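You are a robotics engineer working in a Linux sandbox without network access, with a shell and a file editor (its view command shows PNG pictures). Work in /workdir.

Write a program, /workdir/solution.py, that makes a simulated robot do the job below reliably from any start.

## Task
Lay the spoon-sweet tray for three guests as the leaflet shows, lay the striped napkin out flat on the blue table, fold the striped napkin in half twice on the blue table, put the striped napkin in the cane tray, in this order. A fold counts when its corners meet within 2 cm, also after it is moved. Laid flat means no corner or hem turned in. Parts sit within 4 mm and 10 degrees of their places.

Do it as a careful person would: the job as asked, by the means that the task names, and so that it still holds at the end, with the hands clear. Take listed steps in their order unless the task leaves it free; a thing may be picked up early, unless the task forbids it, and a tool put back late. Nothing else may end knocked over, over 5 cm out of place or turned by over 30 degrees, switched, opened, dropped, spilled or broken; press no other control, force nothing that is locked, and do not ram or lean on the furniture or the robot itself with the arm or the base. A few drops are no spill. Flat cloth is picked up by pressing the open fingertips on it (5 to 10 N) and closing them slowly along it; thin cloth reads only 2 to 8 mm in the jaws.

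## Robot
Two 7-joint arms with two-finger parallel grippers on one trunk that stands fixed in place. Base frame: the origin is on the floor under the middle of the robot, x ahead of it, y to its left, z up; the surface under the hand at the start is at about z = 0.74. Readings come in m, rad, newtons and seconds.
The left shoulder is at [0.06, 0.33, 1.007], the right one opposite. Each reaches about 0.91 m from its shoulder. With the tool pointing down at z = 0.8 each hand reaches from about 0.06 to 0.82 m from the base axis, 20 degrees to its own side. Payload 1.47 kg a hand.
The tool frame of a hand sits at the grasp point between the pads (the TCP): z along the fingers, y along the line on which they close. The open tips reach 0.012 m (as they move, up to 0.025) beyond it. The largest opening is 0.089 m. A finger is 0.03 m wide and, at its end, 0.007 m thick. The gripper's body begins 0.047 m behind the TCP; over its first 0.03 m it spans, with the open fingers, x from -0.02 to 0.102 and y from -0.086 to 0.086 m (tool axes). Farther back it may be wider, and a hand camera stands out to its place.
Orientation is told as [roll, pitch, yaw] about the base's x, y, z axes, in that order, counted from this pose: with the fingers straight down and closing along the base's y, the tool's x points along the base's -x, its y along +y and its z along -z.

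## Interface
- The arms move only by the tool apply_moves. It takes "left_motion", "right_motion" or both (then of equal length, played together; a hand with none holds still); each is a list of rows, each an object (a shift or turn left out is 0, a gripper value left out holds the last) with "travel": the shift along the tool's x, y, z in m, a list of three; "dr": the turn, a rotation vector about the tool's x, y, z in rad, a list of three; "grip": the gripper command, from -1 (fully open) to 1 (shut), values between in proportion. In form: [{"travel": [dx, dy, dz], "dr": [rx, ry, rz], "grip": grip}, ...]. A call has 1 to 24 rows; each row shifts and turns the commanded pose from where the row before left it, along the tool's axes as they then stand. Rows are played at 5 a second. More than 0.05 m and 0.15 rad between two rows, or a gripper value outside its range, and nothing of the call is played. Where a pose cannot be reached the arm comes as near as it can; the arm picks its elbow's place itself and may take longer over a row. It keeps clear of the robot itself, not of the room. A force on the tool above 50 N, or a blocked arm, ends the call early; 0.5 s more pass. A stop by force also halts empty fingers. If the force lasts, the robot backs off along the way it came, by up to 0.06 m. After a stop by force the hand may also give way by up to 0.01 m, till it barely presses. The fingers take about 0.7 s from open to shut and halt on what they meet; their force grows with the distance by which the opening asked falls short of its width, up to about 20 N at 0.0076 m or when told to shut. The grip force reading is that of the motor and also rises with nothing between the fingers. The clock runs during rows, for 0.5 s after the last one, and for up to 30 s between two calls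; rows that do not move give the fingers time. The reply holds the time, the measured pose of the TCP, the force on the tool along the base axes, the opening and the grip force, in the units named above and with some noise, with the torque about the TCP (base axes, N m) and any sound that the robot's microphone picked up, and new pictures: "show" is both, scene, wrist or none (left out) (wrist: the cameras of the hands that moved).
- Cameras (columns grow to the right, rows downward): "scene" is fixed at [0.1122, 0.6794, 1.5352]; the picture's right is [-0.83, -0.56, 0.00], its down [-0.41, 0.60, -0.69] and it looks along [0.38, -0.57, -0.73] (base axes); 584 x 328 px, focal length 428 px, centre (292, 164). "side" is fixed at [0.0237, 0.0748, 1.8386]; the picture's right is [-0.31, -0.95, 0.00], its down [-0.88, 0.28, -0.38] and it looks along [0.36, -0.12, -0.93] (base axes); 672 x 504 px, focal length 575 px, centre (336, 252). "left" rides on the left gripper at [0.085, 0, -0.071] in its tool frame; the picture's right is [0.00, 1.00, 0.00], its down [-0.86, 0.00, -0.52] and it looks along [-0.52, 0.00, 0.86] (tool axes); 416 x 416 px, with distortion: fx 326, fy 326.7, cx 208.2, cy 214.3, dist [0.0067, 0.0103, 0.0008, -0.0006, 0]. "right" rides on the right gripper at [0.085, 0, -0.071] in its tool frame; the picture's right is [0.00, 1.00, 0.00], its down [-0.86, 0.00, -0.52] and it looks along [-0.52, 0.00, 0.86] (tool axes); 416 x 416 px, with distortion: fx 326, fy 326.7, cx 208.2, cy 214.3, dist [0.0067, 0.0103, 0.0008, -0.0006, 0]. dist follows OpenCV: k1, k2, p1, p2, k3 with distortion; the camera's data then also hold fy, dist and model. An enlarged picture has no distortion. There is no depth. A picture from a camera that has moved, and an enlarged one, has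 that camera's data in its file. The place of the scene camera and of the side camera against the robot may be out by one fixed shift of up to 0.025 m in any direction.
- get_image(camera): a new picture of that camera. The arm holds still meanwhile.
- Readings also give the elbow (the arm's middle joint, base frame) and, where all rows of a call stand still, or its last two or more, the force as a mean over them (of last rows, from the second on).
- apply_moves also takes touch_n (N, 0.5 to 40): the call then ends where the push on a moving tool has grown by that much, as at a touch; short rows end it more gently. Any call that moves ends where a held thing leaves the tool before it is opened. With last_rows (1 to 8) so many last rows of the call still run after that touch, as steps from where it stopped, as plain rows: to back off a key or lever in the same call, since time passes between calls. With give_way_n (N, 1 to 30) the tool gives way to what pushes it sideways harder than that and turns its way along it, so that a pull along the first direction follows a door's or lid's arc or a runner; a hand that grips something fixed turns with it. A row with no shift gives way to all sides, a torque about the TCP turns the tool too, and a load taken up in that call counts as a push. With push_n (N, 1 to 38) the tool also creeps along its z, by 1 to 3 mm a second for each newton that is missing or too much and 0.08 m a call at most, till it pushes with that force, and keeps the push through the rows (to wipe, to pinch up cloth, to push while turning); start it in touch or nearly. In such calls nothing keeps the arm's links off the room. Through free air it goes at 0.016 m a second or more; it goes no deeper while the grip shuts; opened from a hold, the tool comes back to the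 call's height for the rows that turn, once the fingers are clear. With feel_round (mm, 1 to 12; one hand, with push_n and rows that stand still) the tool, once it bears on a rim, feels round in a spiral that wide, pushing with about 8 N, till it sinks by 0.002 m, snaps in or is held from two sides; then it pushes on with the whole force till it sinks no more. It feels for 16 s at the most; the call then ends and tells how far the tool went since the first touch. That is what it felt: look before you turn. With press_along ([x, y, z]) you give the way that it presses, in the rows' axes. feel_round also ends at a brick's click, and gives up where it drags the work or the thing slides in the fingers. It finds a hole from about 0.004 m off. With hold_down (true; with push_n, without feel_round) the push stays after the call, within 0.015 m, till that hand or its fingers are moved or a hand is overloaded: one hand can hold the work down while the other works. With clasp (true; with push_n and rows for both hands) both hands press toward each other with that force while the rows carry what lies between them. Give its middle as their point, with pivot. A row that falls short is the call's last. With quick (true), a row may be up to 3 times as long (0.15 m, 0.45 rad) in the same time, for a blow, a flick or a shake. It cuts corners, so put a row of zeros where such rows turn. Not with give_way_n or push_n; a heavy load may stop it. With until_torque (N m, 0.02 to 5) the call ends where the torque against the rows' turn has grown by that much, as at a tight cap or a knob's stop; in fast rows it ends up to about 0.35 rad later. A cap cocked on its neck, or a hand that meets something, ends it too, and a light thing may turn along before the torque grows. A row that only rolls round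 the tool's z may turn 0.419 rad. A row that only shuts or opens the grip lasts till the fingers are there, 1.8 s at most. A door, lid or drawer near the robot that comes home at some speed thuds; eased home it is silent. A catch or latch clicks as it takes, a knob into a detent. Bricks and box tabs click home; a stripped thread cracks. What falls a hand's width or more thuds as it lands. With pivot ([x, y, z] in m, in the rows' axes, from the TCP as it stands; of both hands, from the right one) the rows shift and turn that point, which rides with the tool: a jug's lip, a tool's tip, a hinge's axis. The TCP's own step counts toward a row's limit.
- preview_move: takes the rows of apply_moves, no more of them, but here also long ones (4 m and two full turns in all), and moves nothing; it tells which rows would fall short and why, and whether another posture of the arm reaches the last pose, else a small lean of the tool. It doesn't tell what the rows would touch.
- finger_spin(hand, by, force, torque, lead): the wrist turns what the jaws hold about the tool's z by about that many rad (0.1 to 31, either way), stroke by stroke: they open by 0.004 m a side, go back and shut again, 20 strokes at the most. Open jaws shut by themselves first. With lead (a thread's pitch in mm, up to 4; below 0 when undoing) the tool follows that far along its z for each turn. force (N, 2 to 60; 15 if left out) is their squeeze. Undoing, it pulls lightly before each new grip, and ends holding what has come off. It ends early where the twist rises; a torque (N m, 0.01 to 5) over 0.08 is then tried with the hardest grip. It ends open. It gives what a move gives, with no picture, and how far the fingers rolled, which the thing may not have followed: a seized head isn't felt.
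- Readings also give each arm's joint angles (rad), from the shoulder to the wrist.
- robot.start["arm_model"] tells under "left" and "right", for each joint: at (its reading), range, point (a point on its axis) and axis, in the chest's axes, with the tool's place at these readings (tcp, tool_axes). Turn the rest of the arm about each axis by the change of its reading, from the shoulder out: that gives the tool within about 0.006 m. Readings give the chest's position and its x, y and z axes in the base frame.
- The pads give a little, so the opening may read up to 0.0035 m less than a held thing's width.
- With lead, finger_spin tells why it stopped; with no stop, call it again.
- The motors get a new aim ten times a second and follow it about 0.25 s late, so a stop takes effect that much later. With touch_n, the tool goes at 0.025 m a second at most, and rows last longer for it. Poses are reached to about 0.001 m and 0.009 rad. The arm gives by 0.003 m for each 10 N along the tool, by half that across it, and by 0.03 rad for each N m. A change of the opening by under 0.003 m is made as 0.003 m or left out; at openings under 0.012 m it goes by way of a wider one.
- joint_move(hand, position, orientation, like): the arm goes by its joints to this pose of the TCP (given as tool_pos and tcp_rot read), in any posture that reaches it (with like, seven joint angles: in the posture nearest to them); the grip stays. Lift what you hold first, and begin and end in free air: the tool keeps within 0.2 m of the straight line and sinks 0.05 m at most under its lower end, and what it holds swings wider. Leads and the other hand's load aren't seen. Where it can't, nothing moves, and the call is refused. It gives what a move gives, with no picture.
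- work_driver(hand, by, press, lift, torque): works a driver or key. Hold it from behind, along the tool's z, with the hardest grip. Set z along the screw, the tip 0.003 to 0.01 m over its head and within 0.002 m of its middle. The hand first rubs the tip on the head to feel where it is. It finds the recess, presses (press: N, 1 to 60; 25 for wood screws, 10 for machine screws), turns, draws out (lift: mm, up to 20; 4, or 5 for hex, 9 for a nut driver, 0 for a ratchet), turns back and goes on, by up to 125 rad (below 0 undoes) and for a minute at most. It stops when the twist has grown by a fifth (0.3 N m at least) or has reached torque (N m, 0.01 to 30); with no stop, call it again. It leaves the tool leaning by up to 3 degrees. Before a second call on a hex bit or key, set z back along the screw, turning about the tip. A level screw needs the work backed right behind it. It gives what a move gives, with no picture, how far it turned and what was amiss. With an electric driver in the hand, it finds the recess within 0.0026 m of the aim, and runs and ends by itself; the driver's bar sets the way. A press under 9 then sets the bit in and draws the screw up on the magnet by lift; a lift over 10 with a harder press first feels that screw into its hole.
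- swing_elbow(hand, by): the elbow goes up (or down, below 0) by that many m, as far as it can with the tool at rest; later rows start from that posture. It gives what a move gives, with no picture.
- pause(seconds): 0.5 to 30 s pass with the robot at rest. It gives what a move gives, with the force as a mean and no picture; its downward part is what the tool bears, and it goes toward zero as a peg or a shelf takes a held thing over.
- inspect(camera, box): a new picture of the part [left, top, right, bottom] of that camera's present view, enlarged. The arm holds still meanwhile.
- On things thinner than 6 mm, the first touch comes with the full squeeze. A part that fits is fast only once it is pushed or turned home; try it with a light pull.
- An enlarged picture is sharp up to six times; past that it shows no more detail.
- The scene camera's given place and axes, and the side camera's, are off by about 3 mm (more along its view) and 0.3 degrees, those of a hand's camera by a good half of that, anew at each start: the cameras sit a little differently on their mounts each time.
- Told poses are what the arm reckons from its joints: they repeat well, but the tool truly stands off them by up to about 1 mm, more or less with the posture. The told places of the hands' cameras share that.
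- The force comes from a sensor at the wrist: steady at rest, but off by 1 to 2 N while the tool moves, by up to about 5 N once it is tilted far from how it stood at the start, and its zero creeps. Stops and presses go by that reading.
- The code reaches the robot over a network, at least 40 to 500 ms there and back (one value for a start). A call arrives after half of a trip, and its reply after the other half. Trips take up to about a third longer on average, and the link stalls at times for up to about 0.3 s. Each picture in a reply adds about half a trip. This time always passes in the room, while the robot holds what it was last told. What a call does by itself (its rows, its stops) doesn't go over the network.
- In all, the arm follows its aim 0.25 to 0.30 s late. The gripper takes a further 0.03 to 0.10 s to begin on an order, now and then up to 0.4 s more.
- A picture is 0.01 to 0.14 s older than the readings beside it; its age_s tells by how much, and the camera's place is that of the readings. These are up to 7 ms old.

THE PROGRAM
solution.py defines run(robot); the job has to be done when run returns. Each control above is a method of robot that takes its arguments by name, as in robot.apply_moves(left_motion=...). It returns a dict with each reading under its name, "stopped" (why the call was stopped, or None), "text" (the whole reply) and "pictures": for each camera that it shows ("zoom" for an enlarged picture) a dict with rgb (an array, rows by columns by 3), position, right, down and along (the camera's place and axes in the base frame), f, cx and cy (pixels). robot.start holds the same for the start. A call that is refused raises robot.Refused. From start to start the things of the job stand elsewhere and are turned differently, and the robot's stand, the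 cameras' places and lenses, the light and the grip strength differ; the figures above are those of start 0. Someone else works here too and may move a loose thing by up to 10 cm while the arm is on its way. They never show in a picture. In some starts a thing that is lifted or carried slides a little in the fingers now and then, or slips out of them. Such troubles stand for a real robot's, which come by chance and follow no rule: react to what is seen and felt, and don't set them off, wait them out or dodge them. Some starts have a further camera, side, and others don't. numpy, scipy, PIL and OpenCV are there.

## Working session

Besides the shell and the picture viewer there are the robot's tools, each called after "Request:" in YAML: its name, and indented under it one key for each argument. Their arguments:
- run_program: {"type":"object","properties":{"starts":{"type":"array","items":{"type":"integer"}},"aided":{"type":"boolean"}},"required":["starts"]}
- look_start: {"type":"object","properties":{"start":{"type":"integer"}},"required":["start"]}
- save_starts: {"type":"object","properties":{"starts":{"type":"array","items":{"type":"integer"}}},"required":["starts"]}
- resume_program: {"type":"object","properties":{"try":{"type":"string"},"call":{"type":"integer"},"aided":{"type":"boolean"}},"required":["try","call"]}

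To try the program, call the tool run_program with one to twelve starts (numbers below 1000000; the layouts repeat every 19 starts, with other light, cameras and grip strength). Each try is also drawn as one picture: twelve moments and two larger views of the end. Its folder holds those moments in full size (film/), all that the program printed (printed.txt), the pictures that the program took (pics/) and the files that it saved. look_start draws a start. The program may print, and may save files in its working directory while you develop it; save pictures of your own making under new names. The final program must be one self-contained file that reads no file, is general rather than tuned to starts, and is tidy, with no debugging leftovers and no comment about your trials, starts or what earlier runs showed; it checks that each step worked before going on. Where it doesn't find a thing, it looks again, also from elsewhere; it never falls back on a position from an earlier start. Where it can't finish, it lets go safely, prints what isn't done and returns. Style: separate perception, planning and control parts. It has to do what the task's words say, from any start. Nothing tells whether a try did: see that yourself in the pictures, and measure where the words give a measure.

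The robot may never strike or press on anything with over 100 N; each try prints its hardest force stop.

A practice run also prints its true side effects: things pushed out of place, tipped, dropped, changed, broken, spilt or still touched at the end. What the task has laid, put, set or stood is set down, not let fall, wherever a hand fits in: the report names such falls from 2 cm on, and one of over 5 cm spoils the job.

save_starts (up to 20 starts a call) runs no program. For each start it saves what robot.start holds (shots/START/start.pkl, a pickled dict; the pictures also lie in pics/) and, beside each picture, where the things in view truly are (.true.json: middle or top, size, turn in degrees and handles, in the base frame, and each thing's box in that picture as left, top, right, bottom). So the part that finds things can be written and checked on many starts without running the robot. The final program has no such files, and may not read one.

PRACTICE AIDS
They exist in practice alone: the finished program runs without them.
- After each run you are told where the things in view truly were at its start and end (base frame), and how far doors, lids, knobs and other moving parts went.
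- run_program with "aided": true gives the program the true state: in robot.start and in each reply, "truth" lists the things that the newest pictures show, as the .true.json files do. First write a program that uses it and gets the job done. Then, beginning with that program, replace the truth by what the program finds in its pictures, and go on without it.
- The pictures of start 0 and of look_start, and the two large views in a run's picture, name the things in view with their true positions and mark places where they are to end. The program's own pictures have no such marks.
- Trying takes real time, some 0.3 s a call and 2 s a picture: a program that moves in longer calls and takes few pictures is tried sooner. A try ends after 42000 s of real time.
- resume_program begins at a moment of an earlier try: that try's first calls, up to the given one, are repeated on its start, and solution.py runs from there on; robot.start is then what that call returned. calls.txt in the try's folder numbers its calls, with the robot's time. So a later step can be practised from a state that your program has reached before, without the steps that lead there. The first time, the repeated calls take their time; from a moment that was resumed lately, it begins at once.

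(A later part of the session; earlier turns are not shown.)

```bash
cd /workdir && export OMP_NUM_THREADS=1 && grep -h "^TEST\|VARIANT" runs/02[2-5]_start3/log.txt && python3 dev/snaps.py 4 330 '022_*:up!,end' '023_*:up!,end' '024_*:up!,end' '025_*:up!,end'
```

```text
VARIANT 0
TEST along 0.06 8 8 0.01 0 width 0.0027 0.0027
TEST along 0.075 8 12 0.012 0 width 0.0101 0.0101
TEST along 0.044 18 8 0.01 0 width 0.0062 0.0027
VARIANT 1
TEST along 0.06 3 20 0.012 0 width 0.0031 0.0031
TEST along 0.05 8 8 0.0 0 width 0.0101 0.0097
TEST along 0.06 18 20 0.02 0 width 0.0074 0.007
VARIANT 2
TEST plow 0.06 8 10 0.006 0.0 width 0.0039 0.0039
TEST plow 0.06 8 10 0.006 0.08 width 0.007 0.0031
TEST plow 0.04 8 10 0.006 0.15 width 0.0031 0.0031
VARIANT 3
TEST plowc 0.06 8 10 0.006 0.05 width 0.0101 0.0097
TEST plow 0.05 6 10 0.006 0.4 width 0.0 0.0
TEST plow 0.075 8 12 0.006 0.05 width 0.002 0.0016
```

View /workdir/v/a.png

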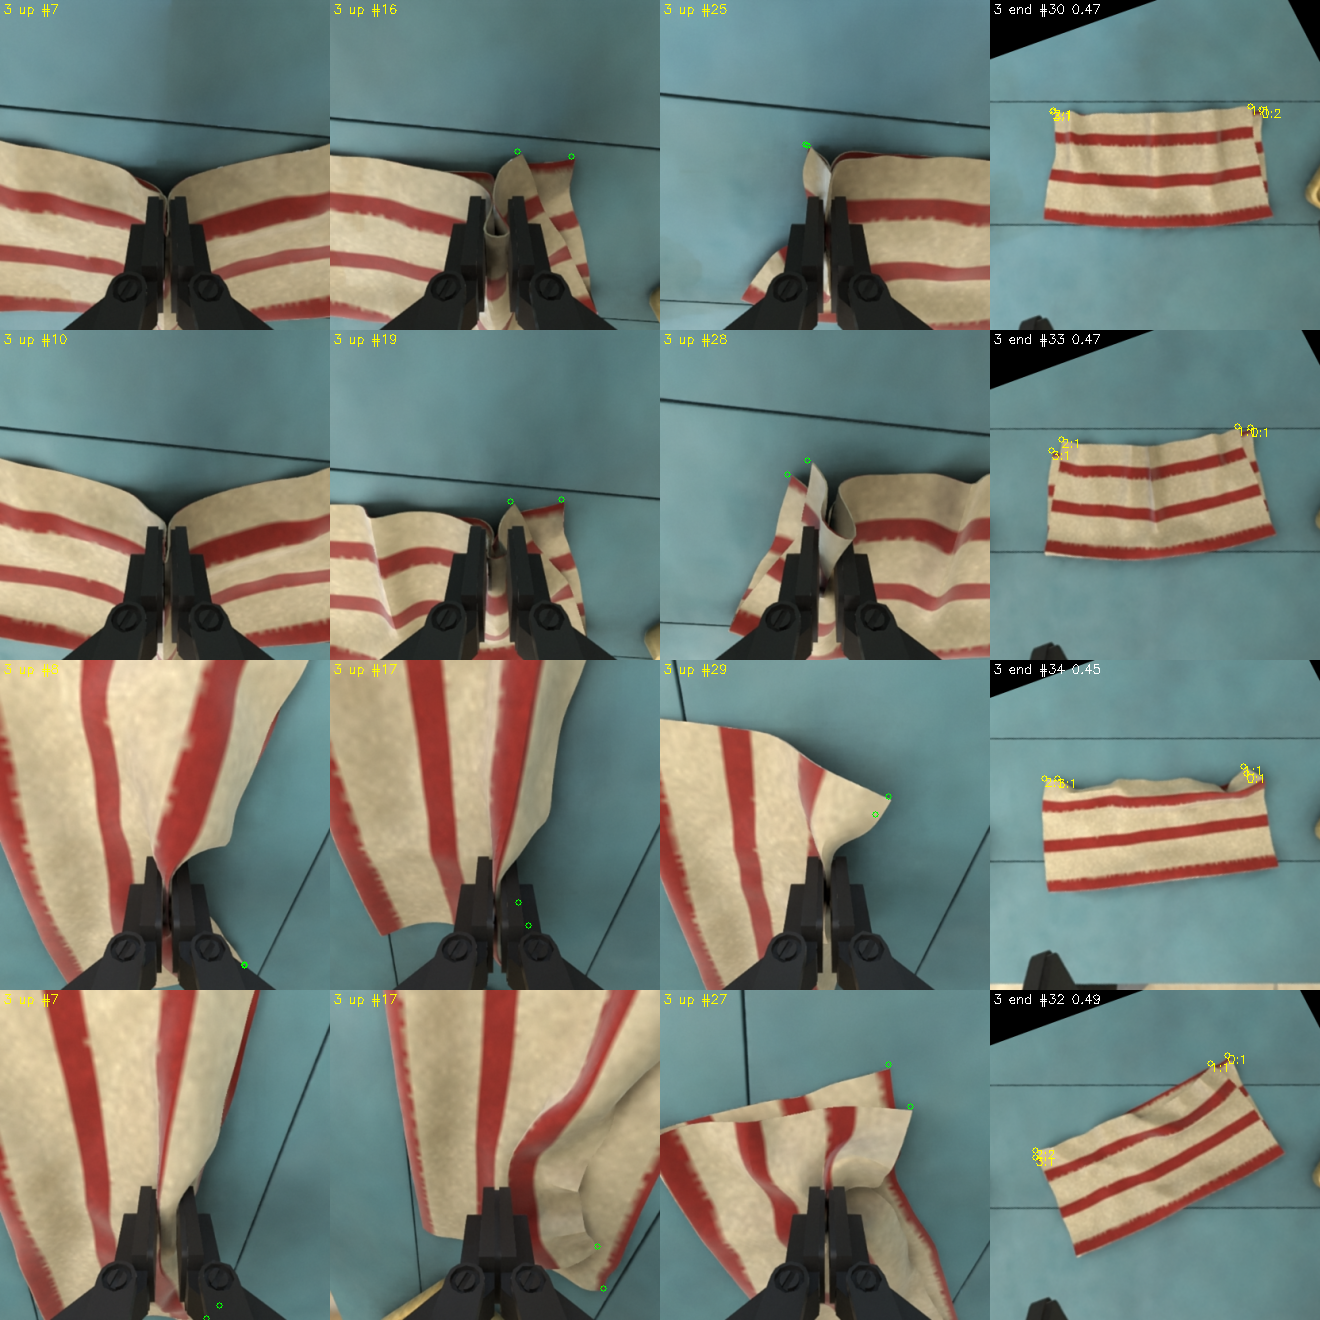

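```bash
cd /workdir && grep -h " pic " runs/02[2-5]_start3/log.txt | cut -c1-150; sed -n '122,165p' runs/021_start3/log.txt | grep -v "^  #.*travel" | cut -c1-190
```

```text
  #1 pic right look<snap [[0.562,-0.308,0.743],[0.564,-0.303,0.742],[0.535,-0.028,0.741],[0.534,-0.037,0.741]] 0.51
  #7 pic right look<snap [[0.581,-0.279,0.743],[0.584,-0.263,0.741],[0.567,-0.069,0.741],[0.562,-0.07,0.741]] 0.44
  #16 pic right look<snap [[0.571,-0.283,0.741],[0.571,-0.255,0.741],[0.567,-0.066,0.741],[0.564,-0.068,0.741]] 0.44
  #25 pic right look<snap [[0.569,-0.314,0.742],[0.573,-0.301,0.741],[0.565,-0.085,0.747],[0.563,-0.084,0.742]] 0.44
  #30 pic right look<snap<look [[0.569,-0.314,0.742],[0.573,-0.301,0.741],[0.568,-0.062,0.741],[0.566,-0.061,0.741]] 0.47
  #1 pic right look<snap [[0.562,-0.308,0.743],[0.564,-0.303,0.742],[0.535,-0.028,0.741],[0.534,-0.037,0.741]] 0.51
  #10 pic right look<snap [[0.578,-0.28,0.744],[0.583,-0.26,0.741],[0.568,-0.07,0.741],[0.551,-0.057,0.741]] 0.44
  #19 pic right look<snap [[0.574,-0.278,0.741],[0.57,-0.251,0.741],[0.563,-0.055,0.741],[0.545,-0.043,0.741]] 0.47
  #28 pic right look<snap [[0.578,-0.29,0.741],[0.58,-0.275,0.741],[0.566,-0.085,0.757],[0.553,-0.076,0.744]] 0.44
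  #33 pic right look<snap<look [[0.579,-0.288,0.741],[0.58,-0.273,0.741],[0.565,-0.059,0.741],[0.551,-0.047,0.741]] 0.47
  #1 pic right look<snap [[0.562,-0.308,0.743],[0.564,-0.303,0.742],[0.535,-0.028,0.741],[0.534,-0.037,0.741]] 0.51
  #8 pic right look<snap [[0.566,-0.273,0.741],[0.566,-0.272,0.741],[0.543,-0.059,0.741],[0.54,-0.066,0.74]] 0.4
  #17 pic right look<snap [[0.519,-0.284,0.743],[0.525,-0.287,0.756],[0.539,-0.04,0.741],[0.537,-0.051,0.74]] 0.41
  #29 pic right look<snap [[0.535,-0.285,0.741],[0.545,-0.282,0.741],[0.525,-0.049,0.771],[0.524,-0.065,0.755]] 0.41
  #34 pic right look<snap<look [[0.535,-0.285,0.741],[0.544,-0.282,0.741],[0.53,-0.04,0.741],[0.529,-0.056,0.741]] 0.45
  #1 pic right look<snap [[0.562,-0.308,0.743],[0.564,-0.303,0.742],[0.535,-0.028,0.741],[0.534,-0.037,0.741]] 0.51
  #7 pic right look<snap [[0.573,-0.302,0.741],[0.579,-0.282,0.741],[0.55,-0.037,0.741],[0.545,-0.04,0.741]] 0.45
  #17 pic right look<snap [[0.575,-0.31,0.741],[0.561,-0.276,0.742],[0.567,-0.041,0.741],[0.562,-0.037,0.741]] 0.49
  #27 pic right look<snap [[0.614,-0.265,0.741],[0.602,-0.243,0.742],[0.504,-0.052,0.751],[0.493,-0.038,0.741]] 0.47
  #32 pic right look<snap<look [[0.614,-0.265,0.741],[0.604,-0.244,0.741],[0.499,-0.032,0.742],[0.49,-0.032,0.741]] 0.49
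QUAD fold1 [280, 136, 275, 133] corners apart [5, 277, 9, 272, 281, 268]
  #103 t219/536 pinch R P(0.4787 -0.1790 h0.0333 y3.28 l-0.00,0.00) F[0.1,0.2,-0.1] w0.0445 g0
  #104 t220/540 pinch R P(0.4800 -0.1791 h0.0253 y3.29 l0.01,-0.00) F[0.0,0.0,1.1] w0.0445 g0 touch
  #105 t223/552 ramp<pinch R P(0.4805 -0.1778 h0.0263 y3.29 l0.01,-0.00) F[-0.9,1.2,8.1] w0.0027 g26
PINCH {'right': 0.0027}
  #106 t226/569  R P(0.4631 -0.0660 h0.1657 y3.28 l-0.01,0.00) F[0.0,-0.3,-0.6] w0.0027 g26
  #107 pic right look<snap [[0.523,-0.079,0.753],[0.516,-0.078,0.77],[0.559,-0.048,0.783],[0.526,-0.059,0.754]] 0.1
SNAP hangf2 107 right 0.1 [13. 30. 43. 14.]
  #108 t229/596  R P(0.4850 -0.2241 h0.0296 y3.28 l-0.10,0.70) F[0.3,-0.5,0.3] w0.0027 g25
  #109 pic right look<snap [[0.523,-0.082,0.746],[0.526,-0.098,0.741],[0.564,-0.094,0.741],[0.528,-0.077,0.746]] 0.26
SNAP downf2 109 right 0.26 [6. 1. 1. 6.]
  #110 t231/603 set_opening R P(0.4849 -0.2239 h0.0296 y3.28 l-0.10,0.70) F[0.3,-0.6,0.1] w0.0140 g0
  #111 t233/606  R P(0.4903 -0.2628 h0.1302 y3.28 l-0.10,0.70) F[0.2,-0.7,-0.2] w0.0140 g0
  #113 t238/609 slide_basket R P(0.5732 -0.5393 h0.0339 y4.16 l0.00,0.00) F[0.0,0.0,-0.2] w0.0300 g0
  #114 t240/611 set_opening<slide_basket R P(0.5734 -0.5392 h0.0339 y4.16 l0.00,0.00) F[0.4,0.0,-0.2] w0.0051 g25
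RIM 0.0051
  #115 t243/613 slide_basket R P(0.5935 -0.4519 h0.0336 y4.16 l0.00,0.00) F[0.2,0.6,-0.2] w0.0047 g25
  #116 t244/614 set_opening<slide_basket R P(0.5934 -0.4522 h0.0337 y4.16 l0.00,0.00) F[0.1,0.4,-0.3] w0.0250 g0
  #117 t246/615 slide_basket R P(0.5930 -0.4518 h0.0934 y4.16 l0.00,0.00) F[-0.4,0.2,-0.4] w0.0250 g0
  #119 pic right look<snap<look [[0.523,-0.082,0.745],[0.526,-0.098,0.741],[0.563,-0.094,0.741],[0.528,-0.077,0.746]] 0.28
SNAP fold2 119 right 0.28 [5. 1. 1. 6.]
QUAD fold2 [136, 142, 138, 116] corners apart [16, 37, 39, 7, 42, 21]
  #121 t254/622 pinch R P(0.4930 -0.2241 h0.0341 y3.17 l-0.00,-0.00) F[0.0,-0.1,-0.4] w0.0441 g0
  #122 t255/629 pinch R P(0.4925 -0.2242 h0.0261 y3.17 l-0.00,-0.00) F[-0.2,0.1,0.9] w0.0441 g0 touch
  #123 t262/677 ramp<pinch R P(0.4936 -0.2246 h0.0267 y3.17 l0.00,0.00) F[0.9,-1.0,7.7] w0.0066 g5
  #124 t268/724 set_opening<pinch R P(0.4938 -0.2254 h0.0266 y3.17 l0.00,0.01) F[0.2,-2.2,7.9] w0.0020 g12
PINCH {'right': 0.002}
  #125 pic right look<snap [[0.529,-0.092,0.744],[0.531,-0.109,0.741],[0.568,-0.112,0.741],[0.535,-0.089,0.744]] 0.26
SNAP pinT 125 right 0.26 [4. 1. 1. 4.]
  #126 t273/759  R P(0.5542 -0.3375 h0.1953 y2.60 l-0.00,-0.00) F[0.4,0.0,-0.6] w0.0020 g10
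  #127 pic right look<snap [[0.472,-0.231,0.741],[0.596,-0.372,0.787],[0.619,-0.367,0.792],[0.536,-0.194,0.741]] 0.18
SNAP hangT 127 right 0.18 [ 1. 47. 52.  1.]
  #128 t276/787  R P(0.4804 -0.4573 h0.0400 y2.58 l0.25,0.41) F[-0.3,-0.5,-0.6] w0.0020 g11
  #129 pic right look<snap [[0.483,-0.239,0.742],[0.597,-0.394,0.75],[0.587,-0.406,0.745],[0.492,-0.228,0.758]] 0.31
SNAP downT 129 right 0.31 [ 2. 10.  5. 18.]
  #130 t278/801 set_opening R P(0.4805 -0.4574 h0.0402 y2.58 l0.26,0.42) F[-0.2,-0.6,-0.8] w0.0179 g0
  #131 t280/806  R P(0.4697 -0.4743 h0.1406 y2.58 l0.26,0.42) F[0.2,-0.5,-0.8] w0.0179 g0
  #133 pic right look<snap<look [[0.482,-0.24,0.741],[0.597,-0.394,0.75],[0.587,-0.406,0.745],[0.488,-0.227,0.753]] 0.33
```

```bash
cd /workdir && export OMP_NUM_THREADS=1
cat dev/maps.py dev/n3.py; python3 dev/maps.py 2>&1 | tail -25
```

```text
import pickle,glob,sys,numpy as np,cv2,os
L={}
for d in sorted(glob.glob('/workdir/runs/01[1-5]_start*'))+sorted(glob.glob('/workdir/shots/*')):
    try: n=int(d.split('start')[-1].split('/')[-1])%19
    except: continue
    o={}
    if 'shots' in d:
        import json
        for f in glob.glob(d+'/pics/*.true.json'):
            j=json.load(open(f)); j=j if isinstance(j,list) else j.get('things',j)
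            for t in j:
                if t['name'] in('serving tray','striped napkin','cane tray','fork block','leaflet','blue table') and ('centre' in t or 'top' in t): o.setdefault(t['name'],t)
    else:
      for f in sorted(glob.glob(d+'/c*.pkl'))[:12]:
        for t in pickle.load(open(f,'rb'))['truth'] or []:
            if t['name'] in('serving tray','striped napkin','cane tray','fork block','leaflet','blue table') and ('centre' in t or 'top' in t): o.setdefault(t['name'],t)
    if len(o)==6: L.setdefault(n,o)
pickle.dump(L,open('layouts.pk','wb'))
T=[]
S=300
def uv(p): return (int((0.6-p[1])*S),int((1.0-p[0])*S))
for n in sorted(L):
    im=np.full((int(0.95*S),int(1.3*S),3),40,np.uint8)
    for k,col in (('blue table',(150,100,60)),('serving tray',(40,80,140)),('cane tray',(90,170,210)),('fork block',(60,120,200)),('leaflet',(230,230,230))):
        t=L[n][k]; c=np.array((t.get('centre') or t.get('top'))[:2]); a=np.radians(t['yaw']); R=np.array([[np.cos(a),-np.sin(a)],[np.sin(a),np.cos(a)]]); s=np.array(t['size'][:2])/2
        cv2.fillConvexPoly(im,np.array([uv(c+R@(s*q)) for q in((1,1),(1,-1),(-1,-1),(-1,1))]),col)
    t=L[n]['striped napkin']; cv2.polylines(im,[np.array([uv(p) for p in t['corners']])],True,(0,0,255),1)
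    for i,p in enumerate(t['own_corners']): cv2.putText(im,str(i),uv(p),0,0.35,(0,255,255),1)
    for y in(0.33,-0.33): cv2.circle(im,uv((0.06,y)),int(0.70*S),(0,200,0),1); cv2.circle(im,uv((0.06,y)),int(0.22*S),(0,200,0),1)
    cv2.putText(im,f'L{n}',(3,14),0,0.5,(255,255,255),1)
    cv2.rectangle(im,(5,20),(5+int(.26*S),20+int(.26*S)),(255,255,255),1)
    T.append(im)
while len(T)%4: T.append(T[0]*0)
cv2.imwrite('/workdir/v/a.png',np.vstack([np.hstack(T[i:i+4]) for i in range(0,len(T),4)]))
print(sorted(L))
import sys,time; sys.path.insert(0,'dev')
from lib import *
def draw(v,g,corners,truth=None,label='',size=400):
    uv=v.project(lifted(g.xy,0.001)).astype(np.float32); o=cv2.remap(v.picture['rgb'],uv,None,cv2.INTER_LINEAR)[::-1,::-1].copy()
    k=size/o.shape[0]; o=cv2.resize(o,(size,size),interpolation=cv2.INTER_AREA)
    def px(p): q=(np.array(g.shape)-1-(np.array(p[:2])-g.low)/g.cell+0.5)*k; return (int(q[1]),int(q[0]))
    for c in corners:
        cv2.line(o,px(c.xy),px(c.xy+0.025*c.along),(255,0,255) if c.red_hem else (255,255,255),1); cv2.line(o,px(c.xy),px(c.xy+0.04*c.across),(0,255,0),1); cv2.putText(o,'%.2f'%c.score,px(c.xy-0.02*c.inward+[0,0.012]),0,0.4,(255,255,255),1)
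    if truth:
        for i,p in enumerate(truth['own_corners']): cv2.circle(o,px(p),3,(255,255,0),1); cv2.putText(o,'%d:%.0f'%(i,(p[2]-0.74)*1000),px(np.add(p[:2],[-0.01,0])),0,0.4,(255,255,0),1)
        label+=' %.2f'%truth['lies_open']
    cv2.putText(o,label,(3,13),0,0.42,(255,255,255),1)
    return o
if __name__=='__main__':
  T=[]
  for d in sorted(glob.glob('runs/01[45]_*'))[::2][:12]:
    V=views(d[5:])[:10]; n=known(V,'striped napkin')[0]; g=Grid.around(n['centre'][:2],0.16,0.001)
    t=time.time(); C=find_corners(ClothMap(V,g)); print(d,round(time.time()-t,1),[(c.red_hem,round(float(c.score),2),round(min(dist(c.xy,k[:2]) for k in n['own_corners'])*1000)) for c in C])
    T.append(draw(min(V,key=lambda v:dist(v.eye[:2],n['centre'][:2])),g,C,n,d[-3:],390))
  montage(T,4)
[0, 1, 2, 3, 4, 5, 6, 7, 8, 9, 10, 11, 12, 13, 14, 15, 16, 17, 18]
```

View /workdir/v/a.png

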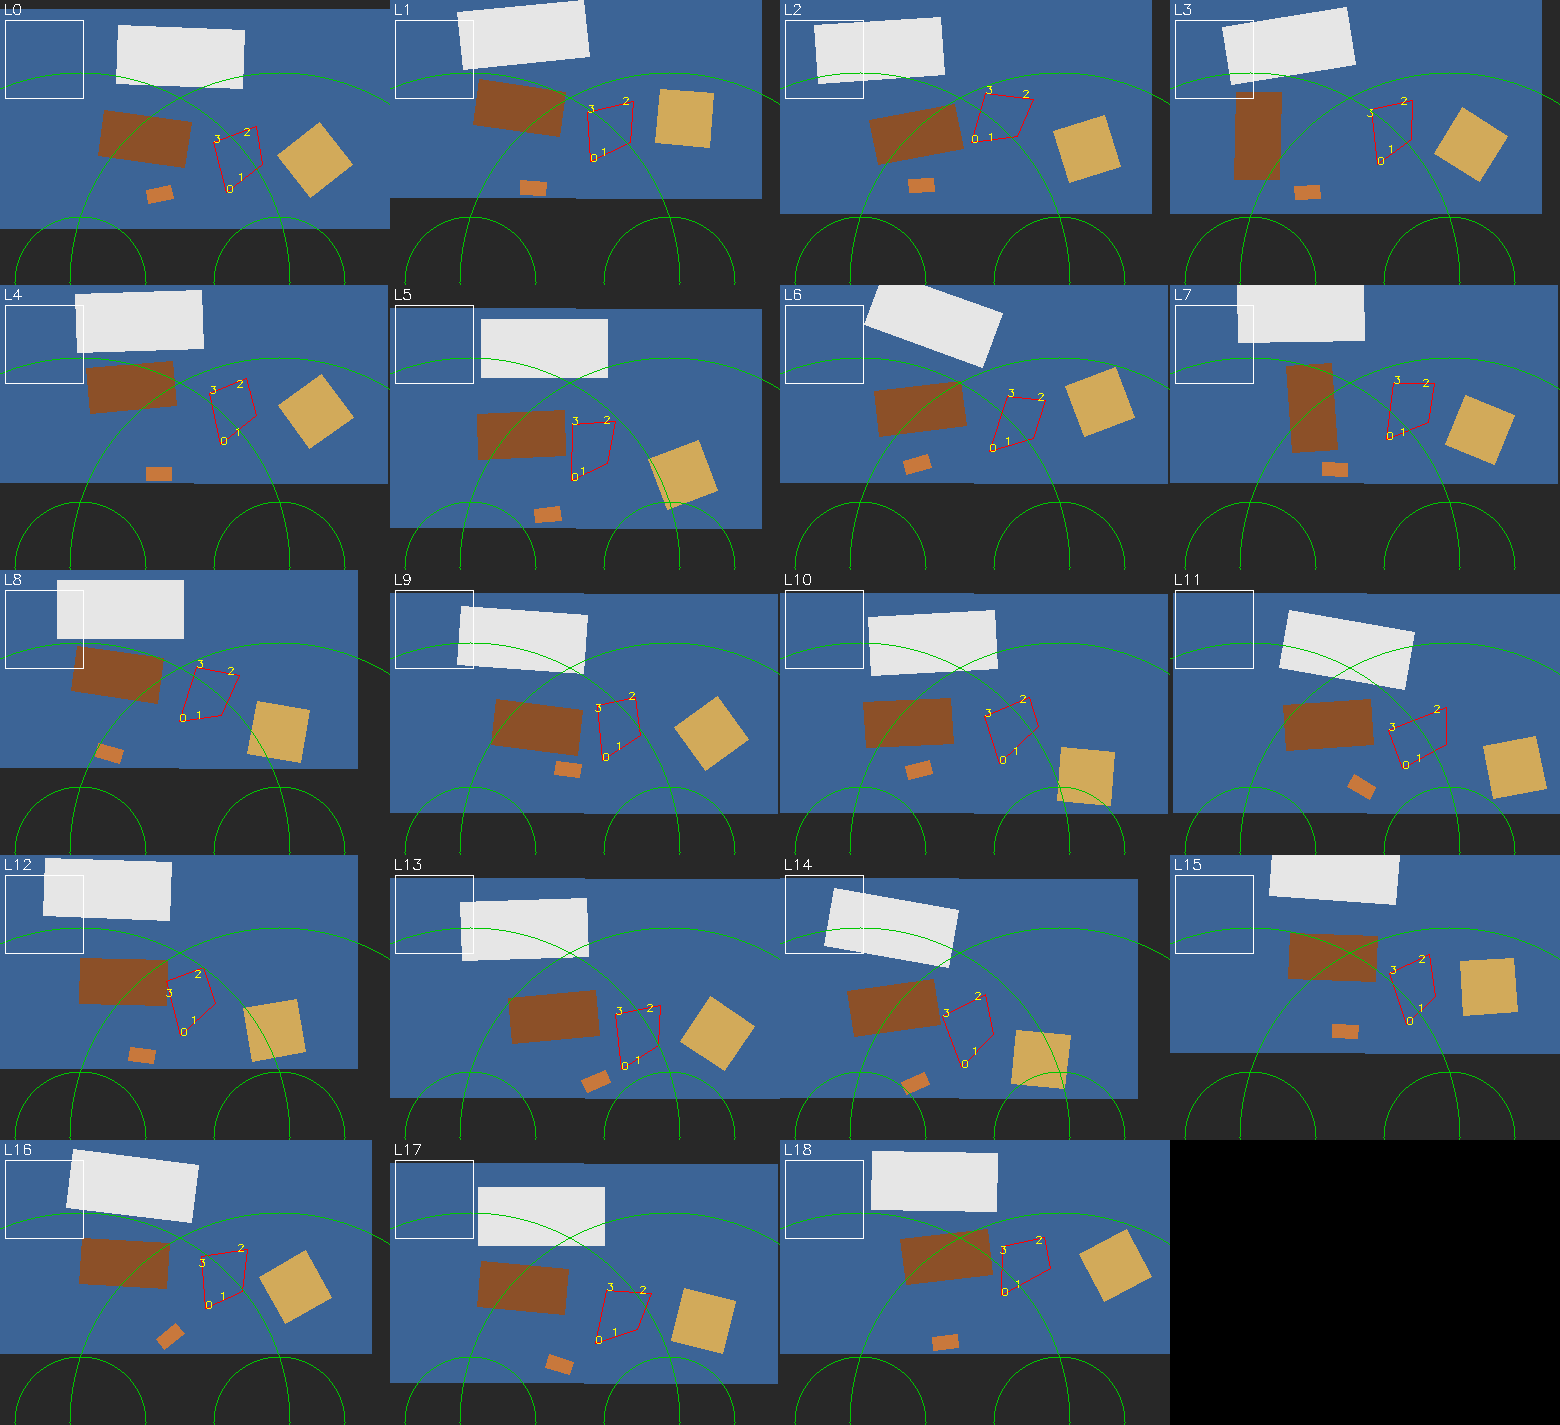

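```bash
cd /workdir && export OMP_NUM_THREADS=1 && grep -h "^SITE\|^SPAN\|^PINCH\|^QUAD" runs/021_start{17,22,11,36}/log.txt | cut -c1-150 | head -60; sed -n '/SNAP drag/,/SNAP pass1/p' runs/021_start22/log.txt | cut -c1-200
```

```text
SITE [ 0.436 -0.276] 0.25 0.1088 [-0.0555 -0.095 ]
PINCH {'right': 0.0021}
PINCH {'left': 0.0021}
SPAN 0.228 1.0668
QUAD pass1 [219, 204, 240, 255] corners apart [252, 216, 161, 193, 307, 264]
PINCH {'left': 0.0021, 'right': 0.0021}
SPAN 0.178 8.9326
QUAD pass2 [242, 219, 200, 263] corners apart [262, 228, 161, 212, 305, 296]
PINCH {'left': 0.0023, 'right': 0.0021}
SPAN 0.178 8.546
QUAD pass3 [194, 73, 236, 72] corners apart [57, 149, 107, 156, 178, 164]
SITE [ 0.484 -0.172] 0.1 0.076 [-0.0071 -0.0897]
PINCH {'right': 0.002}
PINCH {'left': 0.002}
SPAN 0.212 2.0349
QUAD pass1 [279, 207, 256, 235] corners apart [213, 268, 180, 261, 329, 329]
PINCH {'left': 0.0045, 'right': 0.002}
SPAN 0.202 3.577
QUAD pass2 [275, 181, 262, 243] corners apart [225, 271, 155, 263, 344, 307]
PINCH {'left': 0.0032, 'right': 0.002}
SPAN 0.202 2.7562
QUAD pass3 [212, 55, 292, 103] corners apart [83, 225, 46, 235, 267, 204]
SITE [ 0.392 -0.34 ] 0.35 0.0559 [ 0.0064 -0.0898]
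PINCH {'right': 0.002}
PINCH {'left': 0.002}
SPAN 0.204 1.7087
QUAD pass1 [255, 94, 208, 70] corners apart [48, 184, 31, 205, 227, 166]
SITE [ 0.436 -0.276] 0.25 0.1083 [-0.0505 -0.0863]
PINCH {'right': 0.002}
PINCH {'left': 0.0044}
SPAN 0.196 0.872
QUAD pass1 [252, 108, 258, 30] corners apart [125, 101, 14, 217, 217, 105]
SNAP drag 44 left 0.41 [23.  8.  1.  3.]
  #45 t100/195 travel<pinch L P(0.4790 -0.0901 h0.0695 y2.45 l-0.00,-0.00) F[0.3,-0.4,0.2] w0.0385 g0
  #46 t101/200 pinch L P(0.4797 -0.0886 h0.0344 y2.45 l-0.00,-0.00) F[0.3,0.0,-0.1] w0.0385 g0
  #47 t102/207 pinch L P(0.4805 -0.0900 h0.0255 y2.45 l-0.00,-0.00) F[0.2,-0.2,1.3] w0.0385 g0 touch
  #48 t104/221 ramp<pinch L P(0.4699 -0.1042 h0.0258 y2.44 l0.00,-0.00) F[1.0,0.9,6.0] w0.0020 g24
PINCH {'left': 0.002}
  #49 t108/242 hang<spread L P(0.6236 -0.0692 h0.3156 y3.24 l0.34,0.04) F[0.6,-0.5,0.1] w0.0020 g25 R P(0.6429 -0.2467 h0.3201 y3.88 l0.35,0.03) F[0.2,0.2,-0.6] w0.0020 g25
  #50 t109/248 rest<hang<spread L P(0.6233 -0.0693 h0.3158 y3.24 l0.34,0.04) F[0.4,-0.3,-0.1] w0.0020 g25 R P(0.6428 -0.2467 h0.3201 y3.88 l0.35,0.03) F[0.3,0.2,-0.3] w0.0020 g25
  #51 t110/253 hang<spread L P(0.6236 -0.0639 h0.3199 y3.24 l0.35,0.04) F[0.1,-0.3,0.2] w0.0020 g25 R P(0.6424 -0.2505 h0.3201 y3.89 l0.35,0.03) F[0.3,0.0,0.1] w0.0020 g25
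  #52 t111/258 hang<spread L P(0.6242 -0.0586 h0.3194 y3.25 l0.34,0.03) F[0.5,0.2,0.1] w0.0020 g25 R P(0.6427 -0.2545 h0.3196 y3.89 l0.35,0.04) F[-0.1,0.1,0.0] w0.0020 g25
  #53 t112/263 hang<spread L P(0.6231 -0.0558 h0.3206 y3.24 l0.35,0.04) F[0.4,-0.4,0.4] w0.0020 g25 R P(0.6438 -0.2590 h0.3202 y3.89 l0.35,0.03) F[-0.4,0.2,-0.3] w0.0020 g24
  #54 t113/268 hang<spread L P(0.6219 -0.0528 h0.3199 y3.24 l0.35,0.03) F[1.0,-2.1,0.8] w0.0020 g25 R P(0.6440 -0.2618 h0.3203 y3.89 l0.35,0.04) F[0.0,2.4,-0.8] w0.0020 g24
SPAN 0.212 2.0349
  #55 t117/292 spread L P(0.3481 -0.0880 h0.0299 y3.24 l-0.00,-0.00) F[0.8,0.0,0.2] w0.0020 g25 R P(0.3669 -0.2789 h0.0287 y3.88 l0.00,-0.00) F[0.1,0.0,0.0] w0.0020 g24
  #56 t118/299 unpinch<spread L P(0.3471 -0.0878 h0.0261 y3.24 l-0.00,-0.00) F[0.4,-0.2,0.5] w0.0020 g25 touch
  #57 t120/308 unpinch<spread R P(0.3678 -0.2789 h0.0251 y3.88 l0.01,-0.00) F[0.1,0.2,0.2] w0.0020 g24 touch
  #58 t121/317 ramp<unpinch<spread L P(0.3447 -0.0610 h0.0256 y3.24 l-0.00,-0.00) F[0.5,-0.7,2.1] w0.0385 g0 R P(0.3695 -0.3061 h0.0243 y3.88 l0.00,-0.00) F[-0.2,0.5,0.9] w0.0380 g0
  #59 t124/320 clear<spread L P(0.3446 -0.0615 h0.1037 y3.24 l-0.00,-0.00) F[0.3,-0.1,0.3] w0.0385 g0 R P(0.3699 -0.3060 h0.1040 y3.88 l0.01,-0.00) F[0.2,0.1,0.1] w0.0380 g0
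  #60 t129/324 travel<park<spread L P(0.2499 0.6205 h0.3596 y4.10 l-0.00,0.00) F[0.6,-0.2,0.6] w0.0385 g0
  #61 t132/326 travel<look<quad R P(0.4742 -0.1752 h0.3522 y3.50 l0.32,0.12) F[0.2,0.1,0.1] w0.0887 g0
  #62 pic right look<snap<look [[0.367,-0.295,0.745],[0.576,-0.256,0.744],[0.507,0.003,0.741],[0.331,-0.036,0.741]] 0.79
SNAP pass1 62 right 0.79 [5. 4. 1. 1.]
```

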